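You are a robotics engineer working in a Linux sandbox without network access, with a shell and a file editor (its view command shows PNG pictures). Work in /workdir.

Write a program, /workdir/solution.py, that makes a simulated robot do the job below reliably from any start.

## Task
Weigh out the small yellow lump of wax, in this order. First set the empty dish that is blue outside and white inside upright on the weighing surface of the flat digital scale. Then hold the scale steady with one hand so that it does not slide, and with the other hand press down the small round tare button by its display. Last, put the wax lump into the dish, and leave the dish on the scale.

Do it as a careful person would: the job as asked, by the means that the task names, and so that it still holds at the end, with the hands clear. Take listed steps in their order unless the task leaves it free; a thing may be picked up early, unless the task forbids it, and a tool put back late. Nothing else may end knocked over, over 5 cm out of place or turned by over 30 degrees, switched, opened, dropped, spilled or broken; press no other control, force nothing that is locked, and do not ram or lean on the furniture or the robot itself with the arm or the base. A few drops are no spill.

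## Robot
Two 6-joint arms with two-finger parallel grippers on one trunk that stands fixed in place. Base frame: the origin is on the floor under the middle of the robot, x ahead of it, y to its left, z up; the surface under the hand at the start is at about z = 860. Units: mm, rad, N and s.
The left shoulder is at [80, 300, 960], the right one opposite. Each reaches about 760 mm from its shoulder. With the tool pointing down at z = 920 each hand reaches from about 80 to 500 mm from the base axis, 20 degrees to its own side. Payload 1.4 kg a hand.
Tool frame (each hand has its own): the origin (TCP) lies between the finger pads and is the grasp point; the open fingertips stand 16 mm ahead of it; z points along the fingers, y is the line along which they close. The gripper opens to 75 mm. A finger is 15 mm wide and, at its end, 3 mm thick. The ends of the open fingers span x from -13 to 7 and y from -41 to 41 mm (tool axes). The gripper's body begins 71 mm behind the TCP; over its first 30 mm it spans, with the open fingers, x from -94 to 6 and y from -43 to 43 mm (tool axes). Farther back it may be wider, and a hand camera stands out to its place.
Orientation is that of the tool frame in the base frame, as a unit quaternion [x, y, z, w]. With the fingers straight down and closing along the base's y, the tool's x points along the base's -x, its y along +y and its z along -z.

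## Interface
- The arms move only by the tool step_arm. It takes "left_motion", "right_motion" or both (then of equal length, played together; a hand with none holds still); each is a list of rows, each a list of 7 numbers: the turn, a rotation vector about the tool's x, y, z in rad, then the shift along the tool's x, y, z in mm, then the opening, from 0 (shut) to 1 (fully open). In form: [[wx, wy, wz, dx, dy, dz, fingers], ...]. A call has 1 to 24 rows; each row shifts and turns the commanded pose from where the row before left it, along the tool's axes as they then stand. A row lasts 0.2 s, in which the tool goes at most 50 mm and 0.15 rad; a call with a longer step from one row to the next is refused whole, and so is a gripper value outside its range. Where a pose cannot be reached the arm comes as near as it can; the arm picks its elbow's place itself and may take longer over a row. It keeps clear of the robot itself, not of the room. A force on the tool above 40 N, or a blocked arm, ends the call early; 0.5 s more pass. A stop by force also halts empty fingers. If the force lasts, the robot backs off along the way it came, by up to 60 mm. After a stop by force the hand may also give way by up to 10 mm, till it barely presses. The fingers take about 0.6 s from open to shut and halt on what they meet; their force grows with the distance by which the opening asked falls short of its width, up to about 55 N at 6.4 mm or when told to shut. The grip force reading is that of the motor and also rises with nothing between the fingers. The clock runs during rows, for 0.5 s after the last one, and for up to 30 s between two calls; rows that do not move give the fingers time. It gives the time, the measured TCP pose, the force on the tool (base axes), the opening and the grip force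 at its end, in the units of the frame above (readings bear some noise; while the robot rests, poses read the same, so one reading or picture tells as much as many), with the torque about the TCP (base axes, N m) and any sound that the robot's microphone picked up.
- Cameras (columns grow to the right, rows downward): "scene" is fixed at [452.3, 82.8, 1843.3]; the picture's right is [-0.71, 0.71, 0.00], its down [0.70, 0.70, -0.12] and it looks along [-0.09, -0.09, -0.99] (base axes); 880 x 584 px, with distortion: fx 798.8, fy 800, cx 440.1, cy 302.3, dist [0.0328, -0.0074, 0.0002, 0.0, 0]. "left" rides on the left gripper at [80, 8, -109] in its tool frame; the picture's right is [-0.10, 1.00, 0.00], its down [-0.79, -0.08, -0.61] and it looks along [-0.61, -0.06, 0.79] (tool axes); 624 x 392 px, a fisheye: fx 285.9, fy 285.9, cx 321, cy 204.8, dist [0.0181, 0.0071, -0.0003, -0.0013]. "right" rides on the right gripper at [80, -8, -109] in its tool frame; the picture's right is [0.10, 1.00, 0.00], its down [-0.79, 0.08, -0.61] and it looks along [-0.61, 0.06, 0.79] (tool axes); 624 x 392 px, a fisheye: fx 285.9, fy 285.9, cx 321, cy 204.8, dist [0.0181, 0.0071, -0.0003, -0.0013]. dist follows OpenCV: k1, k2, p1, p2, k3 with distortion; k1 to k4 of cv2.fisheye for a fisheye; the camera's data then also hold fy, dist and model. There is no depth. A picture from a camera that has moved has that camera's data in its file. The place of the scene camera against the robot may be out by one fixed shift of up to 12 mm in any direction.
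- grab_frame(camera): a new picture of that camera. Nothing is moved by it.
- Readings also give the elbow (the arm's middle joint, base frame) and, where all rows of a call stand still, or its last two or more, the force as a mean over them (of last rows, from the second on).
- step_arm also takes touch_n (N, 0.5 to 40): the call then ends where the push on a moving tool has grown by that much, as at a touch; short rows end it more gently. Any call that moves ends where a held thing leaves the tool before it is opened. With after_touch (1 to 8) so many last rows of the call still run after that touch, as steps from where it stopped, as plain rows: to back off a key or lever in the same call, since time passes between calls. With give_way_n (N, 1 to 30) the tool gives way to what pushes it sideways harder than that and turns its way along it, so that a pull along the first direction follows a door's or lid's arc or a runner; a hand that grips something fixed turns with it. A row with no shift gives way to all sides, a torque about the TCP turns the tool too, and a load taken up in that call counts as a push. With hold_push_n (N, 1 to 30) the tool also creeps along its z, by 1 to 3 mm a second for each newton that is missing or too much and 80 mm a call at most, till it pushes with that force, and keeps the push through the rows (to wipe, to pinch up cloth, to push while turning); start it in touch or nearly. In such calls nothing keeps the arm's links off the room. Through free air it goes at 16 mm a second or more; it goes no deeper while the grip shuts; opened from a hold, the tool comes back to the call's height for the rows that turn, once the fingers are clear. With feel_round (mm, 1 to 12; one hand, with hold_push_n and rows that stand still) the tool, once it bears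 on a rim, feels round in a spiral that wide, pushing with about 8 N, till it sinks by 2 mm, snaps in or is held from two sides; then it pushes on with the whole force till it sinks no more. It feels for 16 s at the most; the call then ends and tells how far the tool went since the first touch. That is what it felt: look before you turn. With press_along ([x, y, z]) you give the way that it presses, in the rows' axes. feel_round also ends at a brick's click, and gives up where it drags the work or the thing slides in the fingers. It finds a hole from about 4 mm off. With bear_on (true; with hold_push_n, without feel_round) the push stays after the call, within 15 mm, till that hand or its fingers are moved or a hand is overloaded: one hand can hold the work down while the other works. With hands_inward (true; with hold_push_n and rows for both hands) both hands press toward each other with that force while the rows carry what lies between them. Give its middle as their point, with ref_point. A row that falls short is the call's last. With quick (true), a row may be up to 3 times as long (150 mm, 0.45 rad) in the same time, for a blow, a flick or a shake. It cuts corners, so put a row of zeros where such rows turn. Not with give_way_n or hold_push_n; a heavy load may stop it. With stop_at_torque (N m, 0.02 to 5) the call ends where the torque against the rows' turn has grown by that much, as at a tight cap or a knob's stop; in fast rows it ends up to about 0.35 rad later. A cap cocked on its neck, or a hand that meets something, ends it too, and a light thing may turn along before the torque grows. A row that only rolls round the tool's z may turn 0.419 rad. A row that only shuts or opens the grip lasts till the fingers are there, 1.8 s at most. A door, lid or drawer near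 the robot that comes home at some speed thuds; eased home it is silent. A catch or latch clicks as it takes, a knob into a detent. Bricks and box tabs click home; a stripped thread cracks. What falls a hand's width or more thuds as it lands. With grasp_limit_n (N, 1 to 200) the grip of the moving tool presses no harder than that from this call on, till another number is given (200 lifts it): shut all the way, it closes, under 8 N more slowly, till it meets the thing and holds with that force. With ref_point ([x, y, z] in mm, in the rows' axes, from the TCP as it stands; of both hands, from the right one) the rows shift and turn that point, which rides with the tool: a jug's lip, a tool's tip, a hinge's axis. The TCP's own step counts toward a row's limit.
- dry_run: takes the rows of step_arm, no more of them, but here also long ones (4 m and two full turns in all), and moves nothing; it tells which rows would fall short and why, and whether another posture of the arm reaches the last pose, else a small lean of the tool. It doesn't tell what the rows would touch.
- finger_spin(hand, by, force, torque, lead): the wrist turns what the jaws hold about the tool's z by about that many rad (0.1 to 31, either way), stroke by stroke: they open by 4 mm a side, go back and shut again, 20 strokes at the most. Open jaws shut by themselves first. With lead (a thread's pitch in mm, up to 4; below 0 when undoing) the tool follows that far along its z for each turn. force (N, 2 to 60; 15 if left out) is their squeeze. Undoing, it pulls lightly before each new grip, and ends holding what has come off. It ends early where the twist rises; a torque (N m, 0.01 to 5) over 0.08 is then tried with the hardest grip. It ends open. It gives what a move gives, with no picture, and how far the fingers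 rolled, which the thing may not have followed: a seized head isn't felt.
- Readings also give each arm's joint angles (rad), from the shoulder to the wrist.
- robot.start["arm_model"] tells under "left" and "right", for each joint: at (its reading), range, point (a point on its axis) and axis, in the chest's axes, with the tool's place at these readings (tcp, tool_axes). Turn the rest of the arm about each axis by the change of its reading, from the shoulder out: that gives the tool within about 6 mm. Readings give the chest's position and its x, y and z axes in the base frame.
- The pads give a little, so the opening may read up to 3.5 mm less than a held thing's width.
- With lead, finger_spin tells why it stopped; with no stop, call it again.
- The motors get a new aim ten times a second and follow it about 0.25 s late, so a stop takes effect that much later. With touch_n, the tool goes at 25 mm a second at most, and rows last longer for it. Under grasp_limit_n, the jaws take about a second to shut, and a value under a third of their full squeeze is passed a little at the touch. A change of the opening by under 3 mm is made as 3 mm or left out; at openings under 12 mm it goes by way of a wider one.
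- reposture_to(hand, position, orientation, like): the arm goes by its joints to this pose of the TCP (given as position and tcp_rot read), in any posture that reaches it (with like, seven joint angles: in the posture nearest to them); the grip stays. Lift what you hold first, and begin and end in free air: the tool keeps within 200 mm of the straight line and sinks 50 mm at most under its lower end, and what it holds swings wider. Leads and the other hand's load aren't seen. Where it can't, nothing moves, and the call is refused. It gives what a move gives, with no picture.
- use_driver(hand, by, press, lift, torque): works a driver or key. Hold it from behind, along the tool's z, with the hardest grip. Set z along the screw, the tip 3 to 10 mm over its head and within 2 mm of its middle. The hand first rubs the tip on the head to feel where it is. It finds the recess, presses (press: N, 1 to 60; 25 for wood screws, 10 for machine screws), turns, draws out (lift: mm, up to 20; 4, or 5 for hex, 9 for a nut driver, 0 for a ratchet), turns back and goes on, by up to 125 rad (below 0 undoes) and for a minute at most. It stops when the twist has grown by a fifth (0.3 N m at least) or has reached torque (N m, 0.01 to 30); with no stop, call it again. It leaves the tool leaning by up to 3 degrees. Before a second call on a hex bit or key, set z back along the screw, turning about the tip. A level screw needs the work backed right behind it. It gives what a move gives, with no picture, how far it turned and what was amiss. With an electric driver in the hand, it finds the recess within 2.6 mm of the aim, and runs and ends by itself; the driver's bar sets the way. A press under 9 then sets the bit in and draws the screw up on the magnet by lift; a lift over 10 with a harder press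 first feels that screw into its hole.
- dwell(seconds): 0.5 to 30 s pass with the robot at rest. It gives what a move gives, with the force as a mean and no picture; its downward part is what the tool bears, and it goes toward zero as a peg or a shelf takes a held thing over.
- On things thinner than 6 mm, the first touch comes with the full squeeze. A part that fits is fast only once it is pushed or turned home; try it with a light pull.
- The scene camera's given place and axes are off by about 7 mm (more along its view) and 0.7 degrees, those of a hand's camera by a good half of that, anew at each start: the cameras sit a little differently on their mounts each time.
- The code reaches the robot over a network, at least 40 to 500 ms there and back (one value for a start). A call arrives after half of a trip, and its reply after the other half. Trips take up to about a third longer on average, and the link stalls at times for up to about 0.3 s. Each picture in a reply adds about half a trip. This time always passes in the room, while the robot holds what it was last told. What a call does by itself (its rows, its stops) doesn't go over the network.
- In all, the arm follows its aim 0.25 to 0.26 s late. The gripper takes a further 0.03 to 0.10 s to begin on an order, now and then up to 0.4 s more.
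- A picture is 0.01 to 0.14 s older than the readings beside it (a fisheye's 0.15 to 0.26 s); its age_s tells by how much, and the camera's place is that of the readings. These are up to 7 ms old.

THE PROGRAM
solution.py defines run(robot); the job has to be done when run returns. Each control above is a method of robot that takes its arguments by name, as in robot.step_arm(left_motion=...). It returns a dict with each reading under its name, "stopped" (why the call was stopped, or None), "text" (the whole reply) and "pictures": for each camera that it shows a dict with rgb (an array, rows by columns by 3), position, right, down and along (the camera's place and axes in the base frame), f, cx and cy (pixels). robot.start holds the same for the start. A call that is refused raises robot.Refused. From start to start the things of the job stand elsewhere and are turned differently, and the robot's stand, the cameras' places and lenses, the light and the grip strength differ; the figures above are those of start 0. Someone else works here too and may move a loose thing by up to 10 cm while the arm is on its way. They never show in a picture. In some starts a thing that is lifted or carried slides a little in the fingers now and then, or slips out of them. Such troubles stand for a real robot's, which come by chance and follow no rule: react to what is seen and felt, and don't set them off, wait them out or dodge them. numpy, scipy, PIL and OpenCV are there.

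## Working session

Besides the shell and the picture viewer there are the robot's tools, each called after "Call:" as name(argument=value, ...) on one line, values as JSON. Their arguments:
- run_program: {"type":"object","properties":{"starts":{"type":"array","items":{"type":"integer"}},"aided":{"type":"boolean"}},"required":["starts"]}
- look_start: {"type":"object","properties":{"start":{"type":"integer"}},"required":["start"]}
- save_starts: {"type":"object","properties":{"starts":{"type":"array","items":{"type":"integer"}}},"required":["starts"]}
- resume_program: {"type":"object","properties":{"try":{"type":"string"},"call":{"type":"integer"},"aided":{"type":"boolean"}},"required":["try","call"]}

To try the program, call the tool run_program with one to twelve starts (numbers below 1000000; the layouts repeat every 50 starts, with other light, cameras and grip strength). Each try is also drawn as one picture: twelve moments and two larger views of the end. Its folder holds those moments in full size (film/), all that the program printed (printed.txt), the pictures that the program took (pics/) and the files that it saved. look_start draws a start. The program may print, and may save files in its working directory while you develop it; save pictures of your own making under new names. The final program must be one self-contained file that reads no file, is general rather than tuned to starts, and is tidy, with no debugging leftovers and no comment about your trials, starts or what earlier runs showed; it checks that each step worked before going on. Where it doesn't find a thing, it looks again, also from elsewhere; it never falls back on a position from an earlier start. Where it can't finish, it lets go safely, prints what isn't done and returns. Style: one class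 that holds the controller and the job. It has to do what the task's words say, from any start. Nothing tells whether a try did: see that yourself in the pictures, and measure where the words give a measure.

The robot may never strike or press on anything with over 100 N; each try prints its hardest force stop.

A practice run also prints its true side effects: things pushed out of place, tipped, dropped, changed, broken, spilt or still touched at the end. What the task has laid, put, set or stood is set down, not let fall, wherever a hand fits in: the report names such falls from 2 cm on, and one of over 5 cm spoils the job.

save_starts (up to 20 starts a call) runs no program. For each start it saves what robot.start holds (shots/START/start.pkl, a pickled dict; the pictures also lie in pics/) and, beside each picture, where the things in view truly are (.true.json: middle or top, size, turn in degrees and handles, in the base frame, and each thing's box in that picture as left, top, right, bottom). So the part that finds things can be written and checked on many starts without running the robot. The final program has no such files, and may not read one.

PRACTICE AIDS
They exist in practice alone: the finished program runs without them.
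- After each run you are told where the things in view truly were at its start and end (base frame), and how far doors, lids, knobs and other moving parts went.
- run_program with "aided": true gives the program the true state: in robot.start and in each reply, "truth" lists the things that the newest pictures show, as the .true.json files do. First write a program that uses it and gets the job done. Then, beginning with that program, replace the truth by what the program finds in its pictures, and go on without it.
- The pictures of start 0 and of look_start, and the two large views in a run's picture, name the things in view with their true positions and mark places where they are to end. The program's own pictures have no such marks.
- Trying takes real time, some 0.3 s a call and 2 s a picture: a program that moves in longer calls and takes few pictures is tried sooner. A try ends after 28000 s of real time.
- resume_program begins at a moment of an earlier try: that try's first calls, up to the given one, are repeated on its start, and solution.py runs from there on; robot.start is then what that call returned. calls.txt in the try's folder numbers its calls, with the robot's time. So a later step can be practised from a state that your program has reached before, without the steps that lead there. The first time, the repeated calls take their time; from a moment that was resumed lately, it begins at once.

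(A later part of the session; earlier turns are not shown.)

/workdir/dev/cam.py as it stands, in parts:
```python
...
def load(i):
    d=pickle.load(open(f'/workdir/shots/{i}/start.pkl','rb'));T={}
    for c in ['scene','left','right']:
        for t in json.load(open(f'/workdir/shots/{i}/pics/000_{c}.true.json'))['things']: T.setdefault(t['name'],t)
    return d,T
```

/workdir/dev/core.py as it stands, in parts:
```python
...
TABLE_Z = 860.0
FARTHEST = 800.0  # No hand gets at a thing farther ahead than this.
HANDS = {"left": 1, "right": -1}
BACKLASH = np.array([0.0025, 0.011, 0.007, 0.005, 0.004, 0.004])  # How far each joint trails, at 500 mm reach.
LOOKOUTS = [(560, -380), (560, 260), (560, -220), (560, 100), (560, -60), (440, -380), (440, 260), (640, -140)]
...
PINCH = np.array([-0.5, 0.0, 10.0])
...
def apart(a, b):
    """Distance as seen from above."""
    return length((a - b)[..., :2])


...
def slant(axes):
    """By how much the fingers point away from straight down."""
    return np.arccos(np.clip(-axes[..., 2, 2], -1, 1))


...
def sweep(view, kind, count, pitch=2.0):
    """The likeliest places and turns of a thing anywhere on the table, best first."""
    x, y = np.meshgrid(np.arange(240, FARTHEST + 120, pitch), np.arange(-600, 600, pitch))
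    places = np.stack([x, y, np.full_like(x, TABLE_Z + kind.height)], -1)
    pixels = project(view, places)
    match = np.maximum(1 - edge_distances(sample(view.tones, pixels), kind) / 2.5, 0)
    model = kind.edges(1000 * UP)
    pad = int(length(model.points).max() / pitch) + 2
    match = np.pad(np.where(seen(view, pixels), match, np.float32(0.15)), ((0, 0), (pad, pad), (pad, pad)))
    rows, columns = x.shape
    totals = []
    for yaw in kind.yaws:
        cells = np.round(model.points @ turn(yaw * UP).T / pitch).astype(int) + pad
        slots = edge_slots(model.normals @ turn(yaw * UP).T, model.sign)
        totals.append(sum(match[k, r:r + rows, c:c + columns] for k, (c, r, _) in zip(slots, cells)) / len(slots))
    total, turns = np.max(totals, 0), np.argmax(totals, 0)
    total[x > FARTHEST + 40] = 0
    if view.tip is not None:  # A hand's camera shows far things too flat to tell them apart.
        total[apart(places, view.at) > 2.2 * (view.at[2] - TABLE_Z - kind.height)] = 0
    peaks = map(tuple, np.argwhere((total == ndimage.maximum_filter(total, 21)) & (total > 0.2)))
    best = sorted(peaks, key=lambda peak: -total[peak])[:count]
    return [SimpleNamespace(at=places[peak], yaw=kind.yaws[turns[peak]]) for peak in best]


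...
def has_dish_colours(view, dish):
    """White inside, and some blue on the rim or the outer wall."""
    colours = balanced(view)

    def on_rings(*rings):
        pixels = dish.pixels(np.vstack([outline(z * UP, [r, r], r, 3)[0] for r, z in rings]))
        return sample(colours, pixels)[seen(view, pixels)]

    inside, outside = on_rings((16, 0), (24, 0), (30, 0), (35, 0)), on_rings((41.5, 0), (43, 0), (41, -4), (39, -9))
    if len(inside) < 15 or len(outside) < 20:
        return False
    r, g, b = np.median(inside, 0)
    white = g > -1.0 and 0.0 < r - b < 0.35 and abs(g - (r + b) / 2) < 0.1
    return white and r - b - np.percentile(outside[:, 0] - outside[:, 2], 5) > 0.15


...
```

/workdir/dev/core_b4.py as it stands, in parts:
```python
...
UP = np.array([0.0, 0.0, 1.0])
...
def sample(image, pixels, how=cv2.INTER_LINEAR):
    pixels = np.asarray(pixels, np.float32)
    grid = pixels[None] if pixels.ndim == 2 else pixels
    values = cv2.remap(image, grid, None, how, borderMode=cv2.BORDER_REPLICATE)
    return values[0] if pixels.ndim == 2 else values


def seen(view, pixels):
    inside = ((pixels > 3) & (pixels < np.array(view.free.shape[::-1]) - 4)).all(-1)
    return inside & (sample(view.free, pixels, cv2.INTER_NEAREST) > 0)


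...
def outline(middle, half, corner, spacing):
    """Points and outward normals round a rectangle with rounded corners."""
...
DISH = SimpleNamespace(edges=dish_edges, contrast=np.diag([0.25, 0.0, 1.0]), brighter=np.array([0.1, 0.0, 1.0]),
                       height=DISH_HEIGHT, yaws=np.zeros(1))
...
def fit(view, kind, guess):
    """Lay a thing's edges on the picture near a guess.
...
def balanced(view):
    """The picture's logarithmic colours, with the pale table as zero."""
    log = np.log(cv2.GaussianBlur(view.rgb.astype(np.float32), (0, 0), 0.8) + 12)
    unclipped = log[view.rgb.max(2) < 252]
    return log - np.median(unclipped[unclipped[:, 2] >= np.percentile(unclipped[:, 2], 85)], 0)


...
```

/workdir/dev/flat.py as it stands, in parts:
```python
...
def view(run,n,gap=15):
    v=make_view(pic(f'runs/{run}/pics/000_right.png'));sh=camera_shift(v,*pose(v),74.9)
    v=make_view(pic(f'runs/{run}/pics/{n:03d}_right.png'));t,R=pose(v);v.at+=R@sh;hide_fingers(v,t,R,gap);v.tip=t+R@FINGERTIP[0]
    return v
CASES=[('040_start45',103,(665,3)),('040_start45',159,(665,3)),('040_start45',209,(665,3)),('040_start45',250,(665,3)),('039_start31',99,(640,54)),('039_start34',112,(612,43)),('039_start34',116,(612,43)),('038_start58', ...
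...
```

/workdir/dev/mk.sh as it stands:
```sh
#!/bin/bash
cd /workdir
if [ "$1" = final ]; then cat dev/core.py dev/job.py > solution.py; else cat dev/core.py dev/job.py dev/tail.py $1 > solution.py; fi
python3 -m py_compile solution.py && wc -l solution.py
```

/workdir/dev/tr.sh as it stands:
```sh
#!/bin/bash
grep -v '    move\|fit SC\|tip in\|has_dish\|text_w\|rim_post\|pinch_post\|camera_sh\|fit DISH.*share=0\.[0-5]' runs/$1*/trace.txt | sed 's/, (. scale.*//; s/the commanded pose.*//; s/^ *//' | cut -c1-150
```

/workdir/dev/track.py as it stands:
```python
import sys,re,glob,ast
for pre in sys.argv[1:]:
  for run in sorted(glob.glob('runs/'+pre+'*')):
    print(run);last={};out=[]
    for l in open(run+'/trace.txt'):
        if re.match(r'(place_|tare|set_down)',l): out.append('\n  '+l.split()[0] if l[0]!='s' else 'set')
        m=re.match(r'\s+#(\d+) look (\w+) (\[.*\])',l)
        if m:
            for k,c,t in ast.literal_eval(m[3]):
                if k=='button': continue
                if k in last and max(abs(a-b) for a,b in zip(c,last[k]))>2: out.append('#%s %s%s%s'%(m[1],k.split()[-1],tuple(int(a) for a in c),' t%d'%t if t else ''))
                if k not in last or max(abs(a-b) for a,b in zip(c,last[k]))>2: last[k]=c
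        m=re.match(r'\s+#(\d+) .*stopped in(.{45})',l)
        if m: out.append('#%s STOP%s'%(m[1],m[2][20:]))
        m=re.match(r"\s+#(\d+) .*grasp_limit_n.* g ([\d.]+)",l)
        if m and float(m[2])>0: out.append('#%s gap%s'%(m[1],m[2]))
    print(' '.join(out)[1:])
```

View /workdir/viz/a.png

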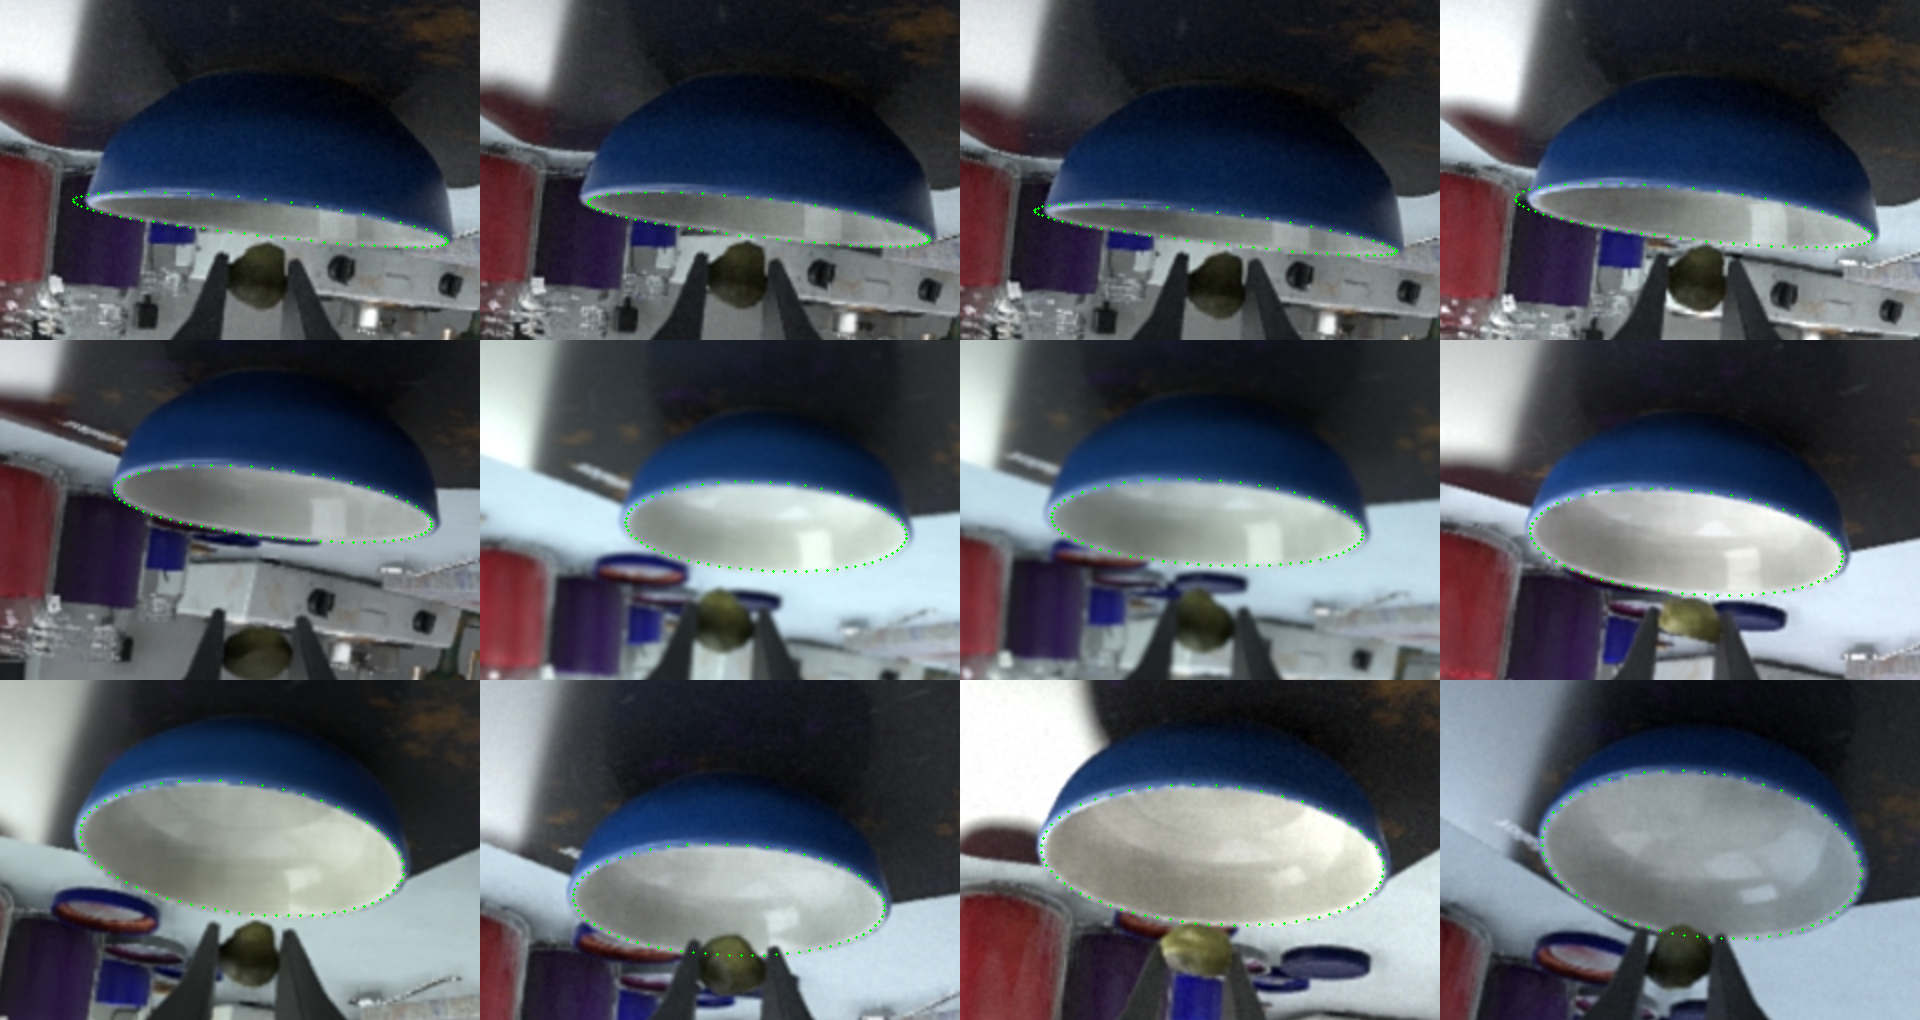

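```bash
cd /workdir; cat > dev/flat2.py <<'E'
from flat import *
for run,n,xy in CASES:
    v=view(run,n);d=fit(v,DISH,SimpleNamespace(at=np.array([*xy,908.]),yaw=0.))
    colours=balanced(v)
    def on_rings(*rings):
        pixels = d.pixels(np.vstack([outline(z * UP, [r, r], r, 3)[0] for r, z in rings]))
        return sample(colours, pixels)[seen(v, pixels)]
    inside, outside = on_rings((16, 0), (24, 0), (30, 0), (35, 0)), on_rings((41.5, 0), (43, 0), (41, -4), (39, -9))
    r,g,b=np.median(inside,0)
    print(run,n,len(inside),len(outside),'g %.2f warm %.2f green %.2f blue %.2f'%(g,r-b,g-(r+b)/2,r-b-np.percentile(outside[:,0]-outside[:,2],5)))
E
PYTHONPATH=dev python3 dev/flat2.py; dev/tr.sh 041_start145 | grep -A12 '#98 '; grep -A14 '#98 ' runs/041_start145/trace.txt | cut -c1-140
```

```text
#98 look right [('g dish', [688.0, 17.0, 893.0], 0), ('x lump', [691.0, 24.0, 921.0], 59)
#99 t259.6 r 22  [677.5  18.6 943. ] F [-8.3 -4.3 -1.5] g 15.1 8.1  
fit DISH -> <at=[683.2  16.3 927.9] yaw=0.00 mark=0.48 share=0.64>
withdraw 
#100 t262.8 r 4  [677.5  18.8 943.1] F [-6.1 -4.4 -1.2] g 15.1 8.5  
#101 t265.3 r 8  [652.5 -37.4 941.2] F [5.6 2.3 0.3] g 15.1 8.0  
#102 t267.8 r 8  [630.6 -94.9 956.9] F [2.9 2.9 0.3] g 15.1 8.4  
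#103 t269.4 r 4  [627.3 -97.4 930.9] F [-7.1 -2.7 -1.7] g 15.1 8.4  
#104 t271.1 r 4  [631.6 -96.4 952.5] F [6.4 3.8 1. ] g 15.1 8.6  
#105 t272.5 r 3  [628.8 -96.3 937.5] F [0.3 0.4 1.4] g 15.1 7.9  
#106 t275.1 r 8  [ 604.2 -152.5  942.3] F [-4.8 -1.3 -1.9] g 15.1 8.3  
#107 t277.6 r 8  [ 580.2 -209.2  939.4] F [5.1 3.2 0.9] g 15.1 7.9  
#108 t280.0 r 8  [ 558.5 -267.1  946.5] F [-1.1 -0.2 -0.9] g 15.1 8.7  
      #98 look right [('g dish', [688.0, 17.0, 893.0], 0), ('x lump', [691.0, 24.0, 921.0], 59), (' scale', [667.0, -2.0, 869.0], 0), ('butt
    move right [676.9  19.2 944.6] R(slant 61 hd 28 x[-0.4 -0.2 -0.9]) 8.00 {'pace': 16.0}
      #99 t259.6 r 22  [677.5  18.6 943. ] F [-8.3 -4.3 -1.5] g 15.1 8.1  
  fit DISH -> <at=[683.2  16.3 927.9] yaw=0.00 mark=0.48 share=0.64>
      tip in thing [ 1.6 15.   9.8]
  has_dish_colours  -> False
  fit DISH -> <at=[633.2 -40.9 908.6] yaw=0.00 mark=0.22 share=0.27>
      tip in thing [51.5 72.2 29.1]
  fit DISH -> <at=[601.9 104.7 888.4] yaw=0.00 mark=0.30 share=0.17>
      tip in thing [ 82.9 -73.4  49.3]
  fit DISH -> <at=[591.4  98.2 885.4] yaw=0.00 mark=0.29 share=0.14>
      tip in thing [ 93.3 -66.9  52.3]
withdraw 
      #100 t262.8 r 4  [677.5  18.8 943.1] F [-6.1 -4.4 -1.2] g 15.1 8.5  
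    move right [653.5 -38.5 943.1] R(slant 50 hd 21 x[-0.4 -0.6 -0.7]) 8.00 {'pace': 16.0}Traceback (most recent call last):
  File "/workdir/dev/flat2.py", line 1, in <module>
    from flat import *
  File "/workdir/dev/flat.py", line 1, in <module>
    import sys,pickle,glob,json,numpy as np,cv2
ModuleNotFoundError: No module named 'cv2'
```

```bash
cd /workdir; python3 dev/flat2.py
```

```text
040_start45 103 220 344 g -0.41 warm -0.05 green 0.02 blue 1.27
040_start45 159 220 344 g -0.38 warm -0.04 green 0.02 blue 1.28
040_start45 209 220 337 g -0.42 warm -0.07 green 0.01 blue 1.24
040_start45 250 220 344 g -0.37 warm 0.01 green -0.01 blue 1.27
039_start31 99 220 344 g -0.18 warm 0.07 green -0.00 blue 1.31
039_start34 112 220 344 g -0.05 warm 0.14 green 0.03 blue 1.31
039_start34 116 220 344 g -0.17 warm 0.11 green 0.00 blue 1.29
038_start58 142 220 344 g -0.15 warm 0.11 green 0.01 blue 1.32
038_start78 99 220 337 g -0.23 warm 0.05 green 0.02 blue 1.30
039_start39 106 197 316 g -0.25 warm 0.08 green -0.00 blue 1.34
039_start37 98 220 344 g -0.27 warm 0.12 green 0.00 blue 1.25
040_start49 98 212 324 g -0.30 warm 0.08 green 0.01 blue 1.22
```

```bash
cd /workdir; python3 - <<'E'
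p='dev/core.py'; s=open(p).read()
old='''    white = g > -1.0 and 0.0 < r - b < 0.35 and abs(g - (r + b) / 2) < 0.1
'''
new='''    flat = apart(view.at, dish.at) > FLAT * (view.at[2] - dish.at[2])  # Then windows may outshine the table.
    white = g > -1.0 and (-0.25 if flat else 0.0) < r - b < 0.35 and abs(g - (r + b) / 2) < 0.1
'''
assert s.count(old)==1; s=s.replace(old,new)
old='> 2.2 * (view.at[2] - TABLE_Z - kind.height)'
assert s.count(old)==1; s=s.replace(old,old.replace('2.2','FLAT'))
old='HANDS = {"left": 1, "right": -1}\n'
assert s.count(old)==1; s=s.replace(old,'FLAT = 2.2  # A line of sight counts as flat if it runs more than so many times as far as it drops.\n'+old)
open(p,'w').write(s)
E
python3 dev/flat.py | cut -c1-130; dev/mk.sh
```

```text
040_start45 | 103 | [-11.1  -5.6  -6.7] s0.70 c1 | [-11.1  -5.6  -6.7] s0.70 c1 | [-14.1  -9.1  -6.4] s0.61 c1
040_start45 | 159 | [-6.4  0.9 -7.9] s0.78 c1 | [-8.4 -1.6 -7.6] s0.77 c1 | [-6.2  0.8 -7.9] s0.77 c1
040_start45 | 209 | [-6.  -3.  -4.7] s0.68 c1 | [-6.5 -3.4 -4.6] s0.68 c1 | [-10.   -7.6  -4.5] s0.66 c1
040_start45 | 250 | [-4.8 -3.8 -7. ] s0.70 c1 | [-4.7 -3.7 -7.1] s0.70 c1 | [-8.6 -7.4 -6.7] s0.61 c1
039_start31 | 99 | [  4.7   3.7 -26.1] s0.89 c1 | [  5.2   3.9 -26.2] s0.89 c1 | [  5.    3.8 -26.2] s0.89 c1
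039_start34 | 112 | [  7.4  16.7 -23.6] s0.86 c1 | [  7.4  16.8 -23.6] s0.86 c1 | [  7.3  16.6 -23.5] s0.86 c1
039_start34 | 116 | [  1.8  -0.4 -18.8] s0.72 c1 | [  1.7  -0.4 -18.8] s0.72 c1 | [  1.8  -0.4 -18.9] s0.72 c1
038_start58 | 142 | [  3.1  -0.9 -15.2] s0.80 c1 | [  3.1  -0.9 -15.2] s0.80 c1 | [  3.1  -0.8 -15.2] s0.80 c1
038_start78 | 99 | [  3.3  -3.4 -15.7] s0.91 c1 | [  3.4  -3.4 -15.7] s0.91 c1 | [  3.4  -3.4 -15.7] s0.91 c1
039_start39 | 106 | [  6.3   2.3 -10. ] s0.71 c1 | [  6.3   2.3 -10. ] s0.71 c1 | [  6.3   2.3 -10. ] s0.71 c1
039_start37 | 98 | [ -5.7   0.3 -17.5] s0.78 c1 | [ -5.7   0.3 -17.5] s0.78 c1 | [ -5.7   0.3 -17.4] s0.78 c1
040_start49 | 98 | [ -1.    2.7 -16.5] s0.86 c1 | [ -1.1   2.7 -16.5] s0.85 c1 | [ -1.    2.7 -16.4] s0.86 c1
1084 solution.py
```

Call:
run_program(starts=[45,95,145,195,81,84], aided=true)

```text
start 45: the program ran to its end; ended at 253 s after 97 calls; force stops 0; side effects: none; picture: runs/042_start45/film.png
truly, at the start (base frame, mm): weighing dish middle [653.0, 238.0, 875.0], turned 3.0 degrees; pigment scale pan top [683.0, 7.0, 878.0], turned -61.0 degrees; pigment scale middle [667.0, -2.0, 869.0], turned -61.0 degrees; pigment scale tare button middle [619.0, -92.0, 879.0], slid to -0.0 (shut 0.0, open 2.0); wax lump middle [559.0, -272.0, 865.0], turned 103.0 degrees; recipe card middle [630.0, -680.0, 860.0], its own corners [[588.0, -619.0, 860.0], [597.0, -746.0, 860.0], [672.0, -741.0, 860.0], [663.0, -614.0, 860.0]], 100% lying open
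truly, at the end (base frame, mm): weighing dish middle [682.0, 18.0, 893.0], turned -26.0 degrees; pigment scale pan top [683.0, 7.0, 878.0], turned -61.0 degrees; pigment scale middle [667.0, -2.0, 869.0], turned -61.0 degrees; pigment scale tare button middle [619.0, -92.0, 879.0], slid to -0.0 (shut 0.0, open 2.0); wax lump middle [694.0, 23.0, 891.0], turned 9.0 degrees; recipe card middle [630.0, -680.0, 860.0], its own corners [[588.0, -619.0, 860.0], [597.0, -746.0, 860.0], [672.0, -741.0, 860.0], [663.0, -614.0, 860.0]], 100% lying open
truly, parts that move: pigment scale tare button slides from 0 (shut) to 2 (open) mm: -0 at the start, -0 to 2 on the way, -0 at the end
The wax is weighed out.

start 95: the program ran to its end; ended at 573 s after 253 calls; force stops 0; side effects: none; picture: runs/042_start95/film.png
truly, at the start (base frame, mm): weighing dish middle [653.0, 238.0, 875.0], turned 3.0 degrees; pigment scale pan top [683.0, 7.0, 878.0], turned -61.0 degrees; pigment scale middle [667.0, -2.0, 869.0], turned -61.0 degrees; pigment scale tare button middle [619.0, -92.0, 879.0], slid to -0.0 (shut 0.0, open 2.0); wax lump middle [559.0, -272.0, 865.0], turned 103.0 degrees; recipe card middle [630.0, -680.0, 860.0], its own corners [[588.0, -619.0, 860.0], [597.0, -746.0, 860.0], [672.0, -741.0, 860.0], [663.0, -614.0, 860.0]], 100% lying open
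truly, at the end (base frame, mm): weighing dish middle [691.0, 30.0, 893.0], turned -16.0 degrees; pigment scale pan top [683.0, 7.0, 878.0], turned -61.0 degrees; pigment scale middle [667.0, -2.0, 869.0], turned -61.0 degrees; pigment scale tare button middle [619.0, -92.0, 879.0], slid to -0.0 (shut 0.0, open 2.0); wax lump middle [655.0, -60.0, 883.0], turned 24.0 degrees; recipe card middle [630.0, -680.0, 860.0], its own corners [[588.0, -619.0, 860.0], [597.0, -746.0, 860.0], [672.0, -741.0, 860.0], [663.0, -614.0, 860.0]], 100% lying open
truly, parts that move: pigment scale tare button slides from 0 (shut) to 2 (open) mm: -0 at the start, -0 to 2 on the way, -0 at the end
Trouble: the right hand was stopped (stopped in row 5 (right hand): the held thing left the tool; the commanded pose is now the measured one).
Trouble: the wax is not between the fingers.
Trouble: the wax is not between the fingers.
Trouble: the wax is not between the fingers.
Trouble: the wax is not between the fingers.
Trouble: the wax is not between the fingers.
Trouble: the wax is not between the fingers.
Trouble: the wax is not between the fingers.
Trouble: the wax is not between the fingers.
Trouble: the wax is not between the fingers.
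Not done: put the wax into the dish.

start 145: the program ran to its end; ended at 241 s after 92 calls; force stops 0; side effects: none; picture: runs/042_start145/film.png
truly, at the start (base frame, mm): weighing dish middle [653.0, 238.0, 875.0], turned 3.0 degrees; pigment scale pan top [683.0, 7.0, 878.0], turned -61.0 degrees; pigment scale middle [667.0, -2.0, 869.0], turned -61.0 degrees; pigment scale tare button middle [619.0, -92.0, 879.0], slid to -0.0 (shut 0.0, open 2.0); wax lump middle [559.0, -272.0, 865.0], turned 103.0 degrees; recipe card middle [630.0, -680.0, 860.0], its own corners [[588.0, -619.0, 860.0], [597.0, -746.0, 860.0], [672.0, -741.0, 860.0], [663.0, -614.0, 860.0]], 100% lying open
truly, at the end (base frame, mm): weighing dish middle [690.0, 15.0, 893.0], turned -28.0 degrees; pigment scale pan top [683.0, 7.0, 878.0], turned -61.0 degrees; pigment scale middle [667.0, -2.0, 869.0], turned -61.0 degrees; pigment scale tare button middle [619.0, -92.0, 879.0], slid to -0.0 (shut 0.0, open 2.0); wax lump middle [708.0, 23.0, 891.0], turned -5.0 degrees; recipe card middle [630.0, -680.0, 860.0], its own corners [[588.0, -619.0, 860.0], [597.0, -746.0, 860.0], [672.0, -741.0, 860.0], [663.0, -614.0, 860.0]], 100% lying open
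truly, parts that move: pigment scale tare button slides from 0 (shut) to 2 (open) mm: -0 at the start, -0 to 2 on the way, -0 at the end
The wax is weighed out.

start 195: the program ran to its end; ended at 250 s after 93 calls; force stops 0; side effects: none; picture: runs/042_start195/film.png
truly, at the start (base frame, mm): weighing dish middle [653.0, 238.0, 875.0], turned 3.0 degrees; pigment scale pan top [683.0, 7.0, 878.0], turned -61.0 degrees; pigment scale middle [667.0, -2.0, 869.0], turned -61.0 degrees; pigment scale tare button middle [619.0, -92.0, 879.0], slid to -0.0 (shut 0.0, open 2.0); wax lump middle [559.0, -272.0, 865.0], turned 103.0 degrees; recipe card middle [630.0, -680.0, 860.0], its own corners [[588.0, -619.0, 860.0], [597.0, -746.0, 860.0], [672.0, -741.0, 860.0], [663.0, -614.0, 860.0]], 100% lying open
truly, at the end (base frame, mm): weighing dish middle [676.0, 10.0, 893.0], turned -29.0 degrees; pigment scale pan top [683.0, 7.0, 878.0], turned -61.0 degrees; pigment scale middle [667.0, -2.0, 869.0], turned -61.0 degrees; pigment scale tare button middle [619.0, -92.0, 879.0], slid to -0.0 (shut 0.0, open 2.0); wax lump middle [693.0, 20.0, 891.0], turned 15.0 degrees
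truly, parts that move: pigment scale tare button slides from 0 (shut) to 2 (open) mm: -0 at the start, -0 to 2 on the way, -0 at the end
The wax is weighed out.

start 81: the program ran to its end; ended at 215 s after 84 calls; force stops 0; side effects: none; picture: runs/042_start81/film.png
truly, at the start (base frame, mm): weighing dish middle [568.0, 272.0, 875.0], turned -97.0 degrees; pigment scale pan top [652.0, 54.0, 878.0], turned -109.0 degrees; pigment scale middle [635.0, 60.0, 869.0], turned -109.0 degrees; pigment scale tare button middle [536.0, 36.0, 879.0], slid to -0.0 (shut 0.0, open 2.0); wax lump middle [517.0, -205.0, 865.0], turned 18.0 degrees; recipe card middle [580.0, -630.0, 860.0], its own corners [[538.0, -569.0, 860.0], [547.0, -696.0, 860.0], [622.0, -691.0, 860.0], [613.0, -564.0, 860.0]], 100% lying open; batch stamp middle [730.0, -570.0, 899.0], turned -90.0 degrees
truly, at the end (base frame, mm): weighing dish middle [640.0, 56.0, 893.0], turned -115.0 degrees; pigment scale pan top [653.0, 53.0, 878.0], turned -108.0 degrees; pigment scale middle [636.0, 58.0, 869.0], turned -108.0 degrees; pigment scale tare button middle [537.0, 33.0, 879.0], slid to -0.0 (shut 0.0, open 2.0); wax lump middle [652.0, 63.0, 891.0], turned -83.0 degrees; recipe card middle [580.0, -630.0, 860.0], its own corners [[538.0, -569.0, 860.0], [547.0, -696.0, 860.0], [622.0, -691.0, 860.0], [613.0, -564.0, 860.0]], 100% lying open; ink pad middle [630.0, -800.0, 868.0], turned -90.0 degrees; batch stamp middle [730.0, -570.0, 899.0], turned -90.0 degrees
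truly, parts that move: pigment scale tare button slides from 0 (shut) to 2 (open) mm: -0 at the start, -0 to 1.1 on the way, -0 at the end
The wax is weighed out.

start 84: the program ran to its end; ended at 463 s after 223 calls; force stops 0; side effects: none; picture: runs/042_start84/film.png
truly, at the start (base frame, mm): weighing dish middle [635.0, 234.0, 875.0], turned 100.0 degrees; pigment scale pan top [603.0, 43.0, 878.0], turned -109.0 degrees; pigment scale middle [586.0, 49.0, 869.0], turned -109.0 degrees; pigment scale tare button middle [487.0, 25.0, 879.0], slid to -0.0 (shut 0.0, open 2.0); wax lump middle [585.0, -185.0, 865.0], turned -61.0 degrees; recipe card middle [580.0, -630.0, 860.0], its own corners [[538.0, -569.0, 860.0], [547.0, -696.0, 860.0], [622.0, -691.0, 860.0], [613.0, -564.0, 860.0]], 100% lying open; batch stamp middle [730.0, -570.0, 899.0], turned -90.0 degrees
truly, at the end (base frame, mm): weighing dish middle [613.0, 61.0, 893.0], turned 93.0 degrees; pigment scale pan top [603.0, 43.0, 878.0], turned -109.0 degrees; pigment scale middle [586.0, 49.0, 869.0], turned -109.0 degrees; pigment scale tare button middle [487.0, 25.0, 879.0], slid to -0.0 (shut 0.0, open 2.0); wax lump middle [619.0, 59.0, 891.0], turned 112.0 degrees; recipe card middle [580.0, -630.0, 860.0], its own corners [[538.0, -569.0, 860.0], [547.0, -696.0, 860.0], [622.0, -691.0, 860.0], [613.0, -564.0, 860.0]], 100% lying open; ink pad middle [630.0, -800.0, 868.0], turned -90.0 degrees; batch stamp middle [730.0, -570.0, 899.0], turned -90.0 degrees
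truly, parts that move: pigment scale tare button slides from 0 (shut) to 2 (open) mm: -0 at the start, -0 to 2 on the way, -0 at the end
Trouble: the right hand was stopped (stopped in row 17 (right hand): the held thing left the tool; the commanded pose is now the measured one).
Trouble: the right hand missed the wax.
Trouble: the left hand missed the wax.
Trouble: the left hand missed the wax.
The wax is weighed out.
```

```bash
cd /workdir; python3 dev/track.py 042_start95 042_start84 042_start81; dev/tr.sh 042_start95 | awk '/^place_wax/{n++} n==1||n==2' | grep -v '^#.* r [0-9]* .*g 40\|^#.*g 39' | cut -c1-135 | head -90
```

```text
runs/042_start95
  place_dish #15 gap12.2 #21 dish(673, 16, 917) t12 set #27 dish(682, 11, 893) 
  tare 
  place_wax #66 lump(564, -270, 865) #67 gap15.4 #75 STOP the held thing left the  #78 lump(655, -60, 883) 
  place_wax #93 dish(690, 24, 893) 
  place_wax #111 dish(691, 30, 893) 
  place_wax 
  place_wax 
  place_wax 
  place_wax 
  place_wax 
  place_wax 
  place_wax
runs/042_start84
  place_dish #15 gap11.9 #21 dish(602, 41, 913) t1 set #27 dish(608, 37, 893) 
  tare 
  place_wax #73 gap15.7 #79 STOP: the held thing left the #83 lump(615, -30, 885) t86 
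  place_wax #102 dish(609, 40, 893) #110 dish(608, 43, 893) #117 lump(608, -34, 885) t86 
  place_wax #129 dish(608, 48, 893) #136 dish(610, 52, 893) 
  place_wax #186 lump(591, -25, 883) 
  place_wax #196 dish(612, 55, 893) #205 gap15.7 #215 lump(604, 59, 935) t3 set #223 dish(613, 61, 893) #223 lump(619, 59, 891)
runs/042_start81
  place_dish #15 gap10.7 #22 dish(641, 56, 913) t5 set #29 dish(647, 55, 893) 
  tare 
  place_wax #67 gap16.8 #77 lump(647, 60, 941) t65 set #84 dish(640, 56, 893) #84 lump(652, 63, 891)
place_wax 
#60 look right [('g dish', [682.0, 11.0, 893.0], 0), ('x lump', [559.0, -272.0, 865.0], 0)
find_wax  -> <at=[ 562.8 -265.4  865. ] yaw=0.00>
#62 look right [('g dish', [682.0, 11.0, 893.0], 0), ('x lump', [559.0, -272.0, 865.0], 0)
find_wax  -> <at=[ 561.5 -267.1  865. ] yaw=0.00>
bear_down right 1 16 
#65 t174.9 r 4  [ 563.2 -263.6  877.6] F [-3.2 -1.   2. ] g 26.9 0.0  
#66 look right [('g dish', [682.0, 11.0, 893.0], 0), ('x lump', [564.0, -270.0, 865.0], 0)
find_wax  -> <at=[ 563.4 -268.3  861.8] yaw=0.00>
#67 t177.5 r 4 {'grasp_limit_n': 8} [ 564.  -263.4  877.5] F [0.7 1.1 2.5] g 15.4 9.8  
#68 t179.0 r 4  [ 560.9 -264.8  886. ] F [-1.5 -0.1 -1.6] g 15.4 10.0  
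#69 t180.5 r 4  [ 560.9 -264.8  886.2] F [-0.5  0.1 -1.1] g 15.4 10.2  
#70 t182.2 r 5  [ 563.1 -262.8  914.5] F [-7.  -1.4 -2.1] g 15.4 10.4  
#71 t184.9 r 9  [ 585.8 -213.8  913.9] F [-8.3 -3.1 -0.7] g 15.4 10.4  
#72 t187.4 r 9  [ 605.5 -162.5  914.6] F [-8.7 -3.7 -1. ] g 15.4 10.4  
#73 t189.9 r 9  [ 623.9 -112.7  911.9] F [8.3 2.9 0.9] g 15.4 10.2  
#74 t192.4 r 9  [646.8 -62.4 908.3] F [1.3 0.  1.5] g 15.0 9.6  
#75 t194.7 r 6  [646.6 -60.8 951.5] F [-3.2 -2.  -0.5] g 0.0 25.2 stopped in row 5 (right hand): the held thing left the tool; 
withdraw 
#76 t200.2 r 24  [ 315.5 -496.7  957.5] F [-1.3  2.2 -1.5] g 0.0 24.8  
#77 t201.9 r 5  [ 298.6 -519.5  960.3] F [-0.9  2.3 -0.8] g 0.0 24.5  
survey scale dish display wax 
#78 look scene [('g dish', [682.0, 11.0, 893.0], 0), ('x lump', [655.0, -60.0, 883.0], 0)
fit DISH -> <at=[674.    2.9 917.3] yaw=0.00 mark=0.86 share=1.00>
find_wax  -> <at=[648.6 -68.1 880. ] yaw=0.00>
place_wax 
#82 look right [('g dish', [682.0, 11.0, 893.0], 0), ('x lump', [655.0, -60.0, 883.0], 0)
find_wax  -> <at=[681.2 -42.2 883. ] yaw=0.00>
#84 look right [('g dish', [682.0, 11.0, 893.0], 0), ('x lump', [655.0, -60.0, 883.0], 0)
find_wax  -> <at=[678.9 -42.5 883. ] yaw=0.00>
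#86 look right [('g dish', [682.0, 11.0, 893.0], 0), ('x lump', [655.0, -60.0, 883.0], 0)
find_wax  -> <at=[681.  -44.7 883. ] yaw=0.00>
bear_down right 1 16 
#92 t232.5 r 4  [683.  -42.1 907. ] F [-4.7 -2.   1.8] g 28.0 0.1  
#93 look right [('g dish', [690.0, 24.0, 893.0], 0), ('x lump', [655.0, -60.0, 883.0], 0)
find_wax  -> <at=[637.3 -65.  893.3] yaw=0.00>
withdraw 
#94 t234.4 r 5  [646.9 -58.  943.7] F [7.2 3.1 0.4] g 28.0 0.1  
#95 t239.9 r 24  [ 316.1 -499.2  965.5] F [-1.6  1.7  0.5] g 28.0 0.0  
#96 t241.6 r 5  [ 298.6 -521.4  966.1] F [-1.2  2.9 -1. ] g 28.0 0.1  
survey scale dish display wax 
#97 look scene [('g dish', [690.0, 24.0, 893.0], 0), ('x lump', [655.0, -60.0, 883.0], 0)
fit DISH -> <at=[681.2  15.6 921.6] yaw=0.00 mark=0.87 share=1.00>
find_wax  -> <at=[648.5 -68.1 880. ] yaw=0.00>
```

```bash
cd /workdir; cat > dev/sag.py <<'E'
import sys,pickle,glob,numpy as np
sys.path.insert(0,'dev')
from core import *
rows=[]
for run in sorted(glob.glob('runs/0[234]*/log.pkl')):
    L=pickle.load(open(run,'rb'));pick=None;closed=False;lastlook=None
    for e in L:
        if e[0]=='look' and e[2]!='scene' and e[4]:
            T={t['name']:t for t in e[4]};h=e[2];r=e[3]
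            if 'wax lump' not in T: continue
            tcp=np.array(r[h+'_position']);R=Rotation.from_quat(r[h+'_tcp_rot']).as_matrix();w=np.array(T['wax lump']['centre'])
            reach=np.hypot(tcp[0]-80,tcp[1]-300*HANDS[h]);g=r[h+'_finger_gap']
            sag=(tcp+R@PINCH)[2]-w[2]
            if 25<g<29 and w[2]<870: pick=(reach,np.degrees(slant(R)),sag)
            if 10<g<20 and w[2]>900 and pick:
                rows.append((run[5:-8],*pick,reach,np.degrees(slant(R)),sag,w[2]));pick=None
rows.sort(key=lambda r:r[4])
for r in rows[::1]: print('%-14s pick r%3.0f t%2.0f sag%5.1f | dish r%3.0f t%2.0f sag%5.1f z%3.0f'%r,'| d %5.1f'%(r[6]-r[3]))
E
python3 dev/sag.py | awk 'NR%3==0 || $0 ~ /dish r(59|6)/'
```

```text
027_start73    pick r369 t 2 sag  0.6 | dish r426 t18 sag  8.0 z927 | d   7.4
027_start72    pick r452 t 3 sag  5.7 | dish r436 t 2 sag  6.3 z929 | d   0.6
027_start72    pick r462 t 6 sag  5.8 | dish r437 t 2 sag  5.8 z927 | d  -0.0
038_start72    pick r435 t 3 sag  5.6 | dish r447 t 2 sag  7.3 z929 | d   1.7
026_start64    pick r342 t 2 sag  2.0 | dish r466 t30 sag  6.7 z926 | d   4.7
038_start79    pick r531 t25 sag -0.9 | dish r485 t19 sag  1.6 z934 | d   2.4
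021_start19    pick r518 t21 sag  5.9 | dish r492 t16 sag  7.1 z930 | d   1.3
026_start56    pick r521 t25 sag  1.0 | dish r495 t21 sag  1.2 z933 | d   0.2
026_start57    pick r401 t 3 sag  1.7 | dish r509 t36 sag -7.6 z941 | d  -9.3
033_start25    pick r595 t43 sag 14.3 | dish r514 t24 sag 10.3 z933 | d  -4.0
033_start0     pick r455 t25 sag  4.3 | dish r522 t25 sag  8.4 z927 | d   4.0
026_start63    pick r515 t27 sag 13.7 | dish r546 t39 sag 16.5 z931 | d   2.8
042_start84    pick r521 t25 sag -0.9 | dish r575 t37 sag  2.5 z935 | d   3.4
021_start8     pick r600 t38 sag -0.3 | dish r594 t43 sag -0.1 z933 | d   0.2
041_start58    pick r598 t38 sag -0.5 | dish r600 t42 sag -2.7 z932 | d  -2.2
038_start58    pick r605 t40 sag  0.0 | dish r604 t43 sag  1.4 z933 | d   1.4
038_start78    pick r428 t 3 sag -0.8 | dish r613 t45 sag  1.5 z931 | d   2.3
041_start34    pick r518 t24 sag -0.8 | dish r620 t46 sag -7.9 z940 | d  -7.1
041_start31    pick r446 t 3 sag -0.4 | dish r660 t56 sag -5.2 z939 | d  -4.8
042_start81    pick r440 t 3 sag -1.7 | dish r665 t57 sag -6.1 z941 | d  -4.4
041_start45    pick r487 t10 sag  3.7 | dish r673 t60 sag 19.4 z919 | d  15.7
041_start95    pick r486 t16 sag  3.5 | dish r675 t60 sag 19.7 z916 | d  16.2
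042_start195   pick r479 t 9 sag  3.3 | dish r675 t60 sag 20.9 z917 | d  17.5
041_start145   pick r478 t15 sag  3.1 | dish r677 t61 sag 20.1 z921 | d  17.0
042_start145   pick r477 t15 sag  3.3 | dish r679 t61 sag 18.5 z919 | d  15.2
042_start45    pick r483 t 9 sag  3.7 | dish r680 t62 sag 18.8 z926 | d  15.1
041_start145   pick r482 t10 sag  3.9 | dish r683 t63 sag 19.8 z918 | d  16.0
```

```bash
cd /workdir; dev/tr.sh 042_start84 | awk '/^place_wax/{n++} n==1' | cut -c1-135 | tail -22; echo; dev/tr.sh 042_start81 | awk '/^tare/{n++} /^place_wax/{n=9} n==1' | cut -c1-150 | head -34
```

```text
#68 t162.3 r 3  [ 590.4 -183.4  884.9] F [ 0.7 -1.  -0.7] g 40.3 0.1  
#69 t163.5 r 3  [ 587.4 -187.   887.2] F [-5.6  0.7 -0.3] g 40.3 0.1  
bear_down right 1 16 
#70 t167.1 r 15 {'hold_push_n': 1} [ 588.3 -187.1  873.8] F [ 0.3 -0.1  4.5] g 40.3 0.5  
#71 t168.8 r 4  [ 588.  -186.6  873.4] F [-3.1  0.2  3.3] g 28.4 0.1  
#72 look right [('g dish', [608.0, 37.0, 893.0], 0), ('x lump', [585.0, -185.0, 865.0], 0)
find_wax  -> <at=[ 590.2 -185.   857.7] yaw=0.00>
#73 t171.6 r 4 {'grasp_limit_n': 8} [ 589.  -185.6  872.7] F [ 3.1 -0.3  3.5] g 15.7 7.0  
#74 t173.0 r 4  [ 586.8 -188.4  874.2] F [-2.   0.3 -0.9] g 15.7 6.9  
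#75 t174.2 r 3  [ 588.1 -187.8  879.1] F [ 6.1 -0.4 -1.1] g 15.7 6.9  
#76 t175.6 r 4  [ 588.1 -187.8  879.2] F [ 5.8  0.1 -0.8] g 15.7 6.8  
#77 t177.2 r 5  [ 587.7 -185.3  906.3] F [ 3.4 -0.5 -0.9] g 15.7 7.6  
#78 t182.0 r 20  [ 592.3 -118.2  905.8] F [ 0.1  0.3 -1. ] g 15.7 6.5  
#79 t186.7 r 19  [597.9 -50.  908.5] F [ 0.1 -0.9  0.4] g 0.0 0.4 stopped in row 17 (right hand): the held thing left the tool; 
withdraw 
#80 t188.3 r 5  [578.8 -60.8 947.9] F [4.6 2.8 0.5] g 0.0 1.1  
#81 t193.8 r 24  [ 308.7 -511.3  967.9] F [ 1.2  0.9 -0.8] g 0.0 0.4  
#82 t195.1 r 4  [ 301.2 -524.4  969. ] F [-2.4  3.  -2. ] g 0.0 0.3  
survey scale dish display wax 
#83 look scene [('g dish', [608.0, 37.0, 893.0], 0), ('x lump', [615.0, -30.0, 885.0], 86)
fit DISH -> <at=[603.7  35.8 935.9] yaw=0.00 mark=0.68 share=1.00>
find_wax  -> <at=[617.7 -27.1 880. ] yaw=0.00>

tare 
two_hand_postures  -> (<tcp=[584.7 130.5 892.9] axes=R(slant 28 hd -65 x[-0.4 -0.9  0.3]) cost=20.19>,<tcp=[544.1  21.  895. ] axes=R(slant 27 hd 56 x
#30 t79.8 l 4 {'grasp_limit_n': 25} [302.7 518.8 960.9] F [-1.1 -2.4 -1.1] g 0.0 43.0  
#31 t85.2 l 23  [569.7 166.6 963.1] F [-6.9  0.3 -1.9] g 0.0 42.8  
#32 look left [('g dish', [647.0, 55.0, 893.0], 0), ('x lump', [517.0, -205.0, 865.0], 0)
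fit DISH -> <at=[646.8  51.  902.8] yaw=0.00 mark=0.91 share=1.00>
#33 t88.3 l 5  [564.8 155.3 918.4] F [7.4 0.6 1.1] g 0.0 43.2  
#34 look left [('g dish', [647.0, 55.0, 893.0], 0), ('x lump', [517.0, -205.0, 865.0], 0)
fit DISH -> <at=[647.9  51.5 905. ] yaw=0.00 mark=0.88 share=1.00>
#35 t91.6 l 6  [573.7 140.8 907.4] F [-6.9  0.9 -0.5] g 0.0 42.6  
bear_down left 6 12 {'bear_on': True}
#36 t95.1 l 14 {'hold_push_n': 6, 'bear_on': True} [580.3 138.7 891.6] F [2.8 1.1 5.8] g 0.0 42.7  
#37 t100.1 r 4 {'grasp_limit_n': 25} [ 302.8 -521.3  965.4] F [-1.1  0.2 -0.5] g 0.0 11.0  
#38 t105.7 r 24  [496.2 -23.6 963.9] F [-7.9 -4.7 -2.2] g 0.0 10.9  
#39 t107.4 r 5  [507.    2.6 964.4] F [-7.2 -3.2 -1.5] g 0.0 11.5  
#40 look right [('g dish', [647.0, 55.0, 893.0], 0), ('x lump', [517.0, -205.0, 865.0], 0)
fit DISH -> <at=[649.2  47.9 899.3] yaw=0.00 mark=0.87 share=0.98>
#41 t110.6 r 5  [525.2  14.6 919.8] F [-5.6 -3.  -1.3] g 0.0 11.3  
#42 look right [('g dish', [647.0, 55.0, 893.0], 0), ('x lump', [517.0, -205.0, 865.0], 0)
fit DISH -> <at=[650.4  49.4 902.6] yaw=0.00 mark=0.85 share=0.98>
#43 t113.9 r 6  [535.6  30.2 903.8] F [-4.9 -2.8 -0.9] g 0.0 11.4  
bear_down right 5 12 
#44 t117.4 r 14 {'hold_push_n': 5} [540.7  33.7 890.3] F [2.4 0.6 5.4] g 0.0 11.2  
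#45 t119.2 r 5  [542.   32.1 893.6] F [-4.  -1.1 -4.3] g 0.0 10.9  
#46 t121.0 r 5  [543.7  30.8 900.8] F [ 4.2  3.8 -7. ] g 0.0 10.9  
#47 t122.6 r 4  [535.8  35.7 950.4] F [ 2.9  1.8 -0.6] g 0.0 11.7  
#48 t124.4 r 5  [536.8  32.7 915.2] F [-1.8 -0.4  1.4] g 0.0 10.3  
withdraw 
#50 t127.7 r 4  [531.2  24.7 952.3] F [-0.5  0.5 -3.5] g 0.0 11.3  
#51 t133.3 r 24  [ 321.4 -482.8  959.9] F [-2.8  3.9 -2.4] g 0.0 11.1  
#52 t135.2 r 6  [ 305.1 -521.5  960.1] F [-1.6  2.9 -1.9] g 0.0 10.9  
#53 t137.2 l 6  [570.3 148.7 926.1] F [-0.4 -1.  -2. ] g 0.0 42.2  
#54 t138.8 l 4  [574.1 156.9 953.2] F [ 3.  -0.4 -0.8] g 0.0 42.9  
#55 t144.4 l 24  [302.  521.5 960.9] F [-2.7 -3.6 -2.1] g 0.0 42.5  
```

```bash
cd /workdir; cat > dev/sheet.py <<'E'
import sys,cv2,glob,os,pickle,numpy as np
ims=[]
for spec in sys.argv[1:]:
    pre,a,b=spec.split(':');run=sorted(glob.glob('runs/'+pre+'*'))[0];L=pickle.load(open(run+'/log.pkl','rb'))
    ls=[e for e in L if e[0]=='look'];files=sorted(glob.glob(run+'/pics/*.png'));files=files[len(files)-len(ls):]
    for e,f in zip(ls,files):
        if int(a)<=e[1]<=int(b) and e[2]!='scene':
            im=cv2.imread(f)[20:300,130:510].copy();cv2.putText(im,'%s #%d %s'%(pre[4:],e[1],e[2][0]),(4,16),0,0.5,(0,0,255),2);ims.append(im)
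while len(ims)%5: ims.append(ims[0]*0)
cv2.imwrite('viz/a.png',np.vstack([np.hstack(ims[i:i+5]) for i in range(0,len(ims),5)]))
E
python3 dev/sheet.py 042_start95:80:112 042_start84:84:145; dev/tr.sh 042_start84 | awk '/^place_wax/{n++} n>=2&&n<=3' | grep 'look r\|look l\|find_wax\|hold_push\|grasp_l\|place_wax' | sed "s/('g dish', //; s/('x lump', //" | cut -c1-120; grep -A3 '#4[4-8] ' runs/042_start81/trace.txt | grep '#4\|move' | cut -c1-220
```

```text
place_wax 
#87 look right [[608.0, 37.0, 893.0], 0), [615.0, -30.0, 885.0], 86)
find_wax  -> <at=[598.  -47.7 883. ] yaw=0.00>
#89 look right [[608.0, 37.0, 893.0], 0), [615.0, -30.0, 885.0], 86)
find_wax  -> <at=[599. -47. 883.] yaw=0.00>
#91 t216.0 r 15 {'hold_push_n': 1} [597.7 -49.8 885.3] F [-0.2  0.   3.3] g 40.0 0.0  
#93 look right [[608.0, 37.0, 893.0], 0), [615.0, -30.0, 885.0], 86)
find_wax  -> <at=[624.3 -27.6 869.8] yaw=0.00>
#100 t230.3 r 15 {'hold_push_n': 1} [618.4 -32.2 885.1] F [2.  0.1 5.2] g 40.0 0.1  
#102 look right [[609.0, 40.0, 893.0], 0), [615.0, -30.0, 885.0], 86)
find_wax  -> <at=[629.5 -25.  869.5] yaw=0.00>
#108 t243.0 r 15 {'hold_push_n': 1} [622.9 -30.6 884.9] F [2.6 1.2 4.1] g 40.0 0.1  
#110 look right [[608.0, 43.0, 893.0], 0), [615.0, -30.0, 885.0], 86)
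find_wax  -> <at=[630.1 -27.1 869.6] yaw=0.00>
#111 t247.9 r 4 {'grasp_limit_n': 8} [625.5 -29.5 884.6] F [1.7 0.7 3.3] g 0.0 43.6  
find_wax  -> <at=[610.6 -31.2 880. ] yaw=0.00>
place_wax 
#121 look left [[608.0, 43.0, 893.0], 0), [608.0, -34.0, 885.0], 86)
find_wax  -> <at=[607.3 -33.  883. ] yaw=0.00>
#123 look left [[608.0, 43.0, 893.0], 0), [608.0, -34.0, 885.0], 86)
find_wax  -> <at=[608.7 -35.5 883. ] yaw=0.00>
#127 t283.7 l 15 {'hold_push_n': 1} [609.7 -35.1 894.8] F [ 3.6 -3.5  1.9] g 40.0 0.1  
#129 look left [[608.0, 48.0, 893.0], 0), [608.0, -34.0, 885.0], 86)
find_wax  -> <at=[623.3 -43.1 878.1] yaw=0.00>
#134 t294.9 l 15 {'hold_push_n': 1} [623.6 -43.3 892.7] F [ 9.3 -5.7  2.2] g 40.0 0.0  
#136 look left [[610.0, 52.0, 893.0], 0), [608.0, -34.0, 885.0], 86)
find_wax  -> <at=[625.6 -45.6 878.2] yaw=0.00>
#142 t307.8 l 15 {'hold_push_n': 1} [617.3 -39.1 893. ] F [ 5.6 -3.7  2.9] g 40.0 0.0  
#144 look left [[610.0, 52.0, 893.0], 0), [608.0, -34.0, 885.0], 86)
find_wax  -> <at=[620.8 -42.8 878.5] yaw=0.00>
#145 t312.5 l 4 {'grasp_limit_n': 8} [617.2 -39.1 893. ] F [ 3.9 -3.   2.4] g 0.0 22.9  
find_wax  -> <at=[609.6 -29.2 880. ] yaw=0.00>
      #44 t117.4 r 14 {'hold_push_n': 5} [540.7  33.7 890.3] F [2.4 0.6 5.4] g 0.0 11.2  
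    move right [540.7  33.7 920.3] {'within': 6.0, 'pace': 15.0}
      #45 t119.2 r 5  [542.   32.1 893.6] F [-4.  -1.1 -4.3] g 0.0 10.9  
      #46 t121.0 r 5  [543.7  30.8 900.8] F [ 4.2  3.8 -7. ] g 0.0 10.9  
      #47 t122.6 r 4  [535.8  35.7 950.4] F [ 2.9  1.8 -0.6] g 0.0 11.7  
      #48 t124.4 r 5  [536.8  32.7 915.2] F [-1.8 -0.4  1.4] g 0.0 10.3  
    move right [531.2  23.9 955. ] 
```

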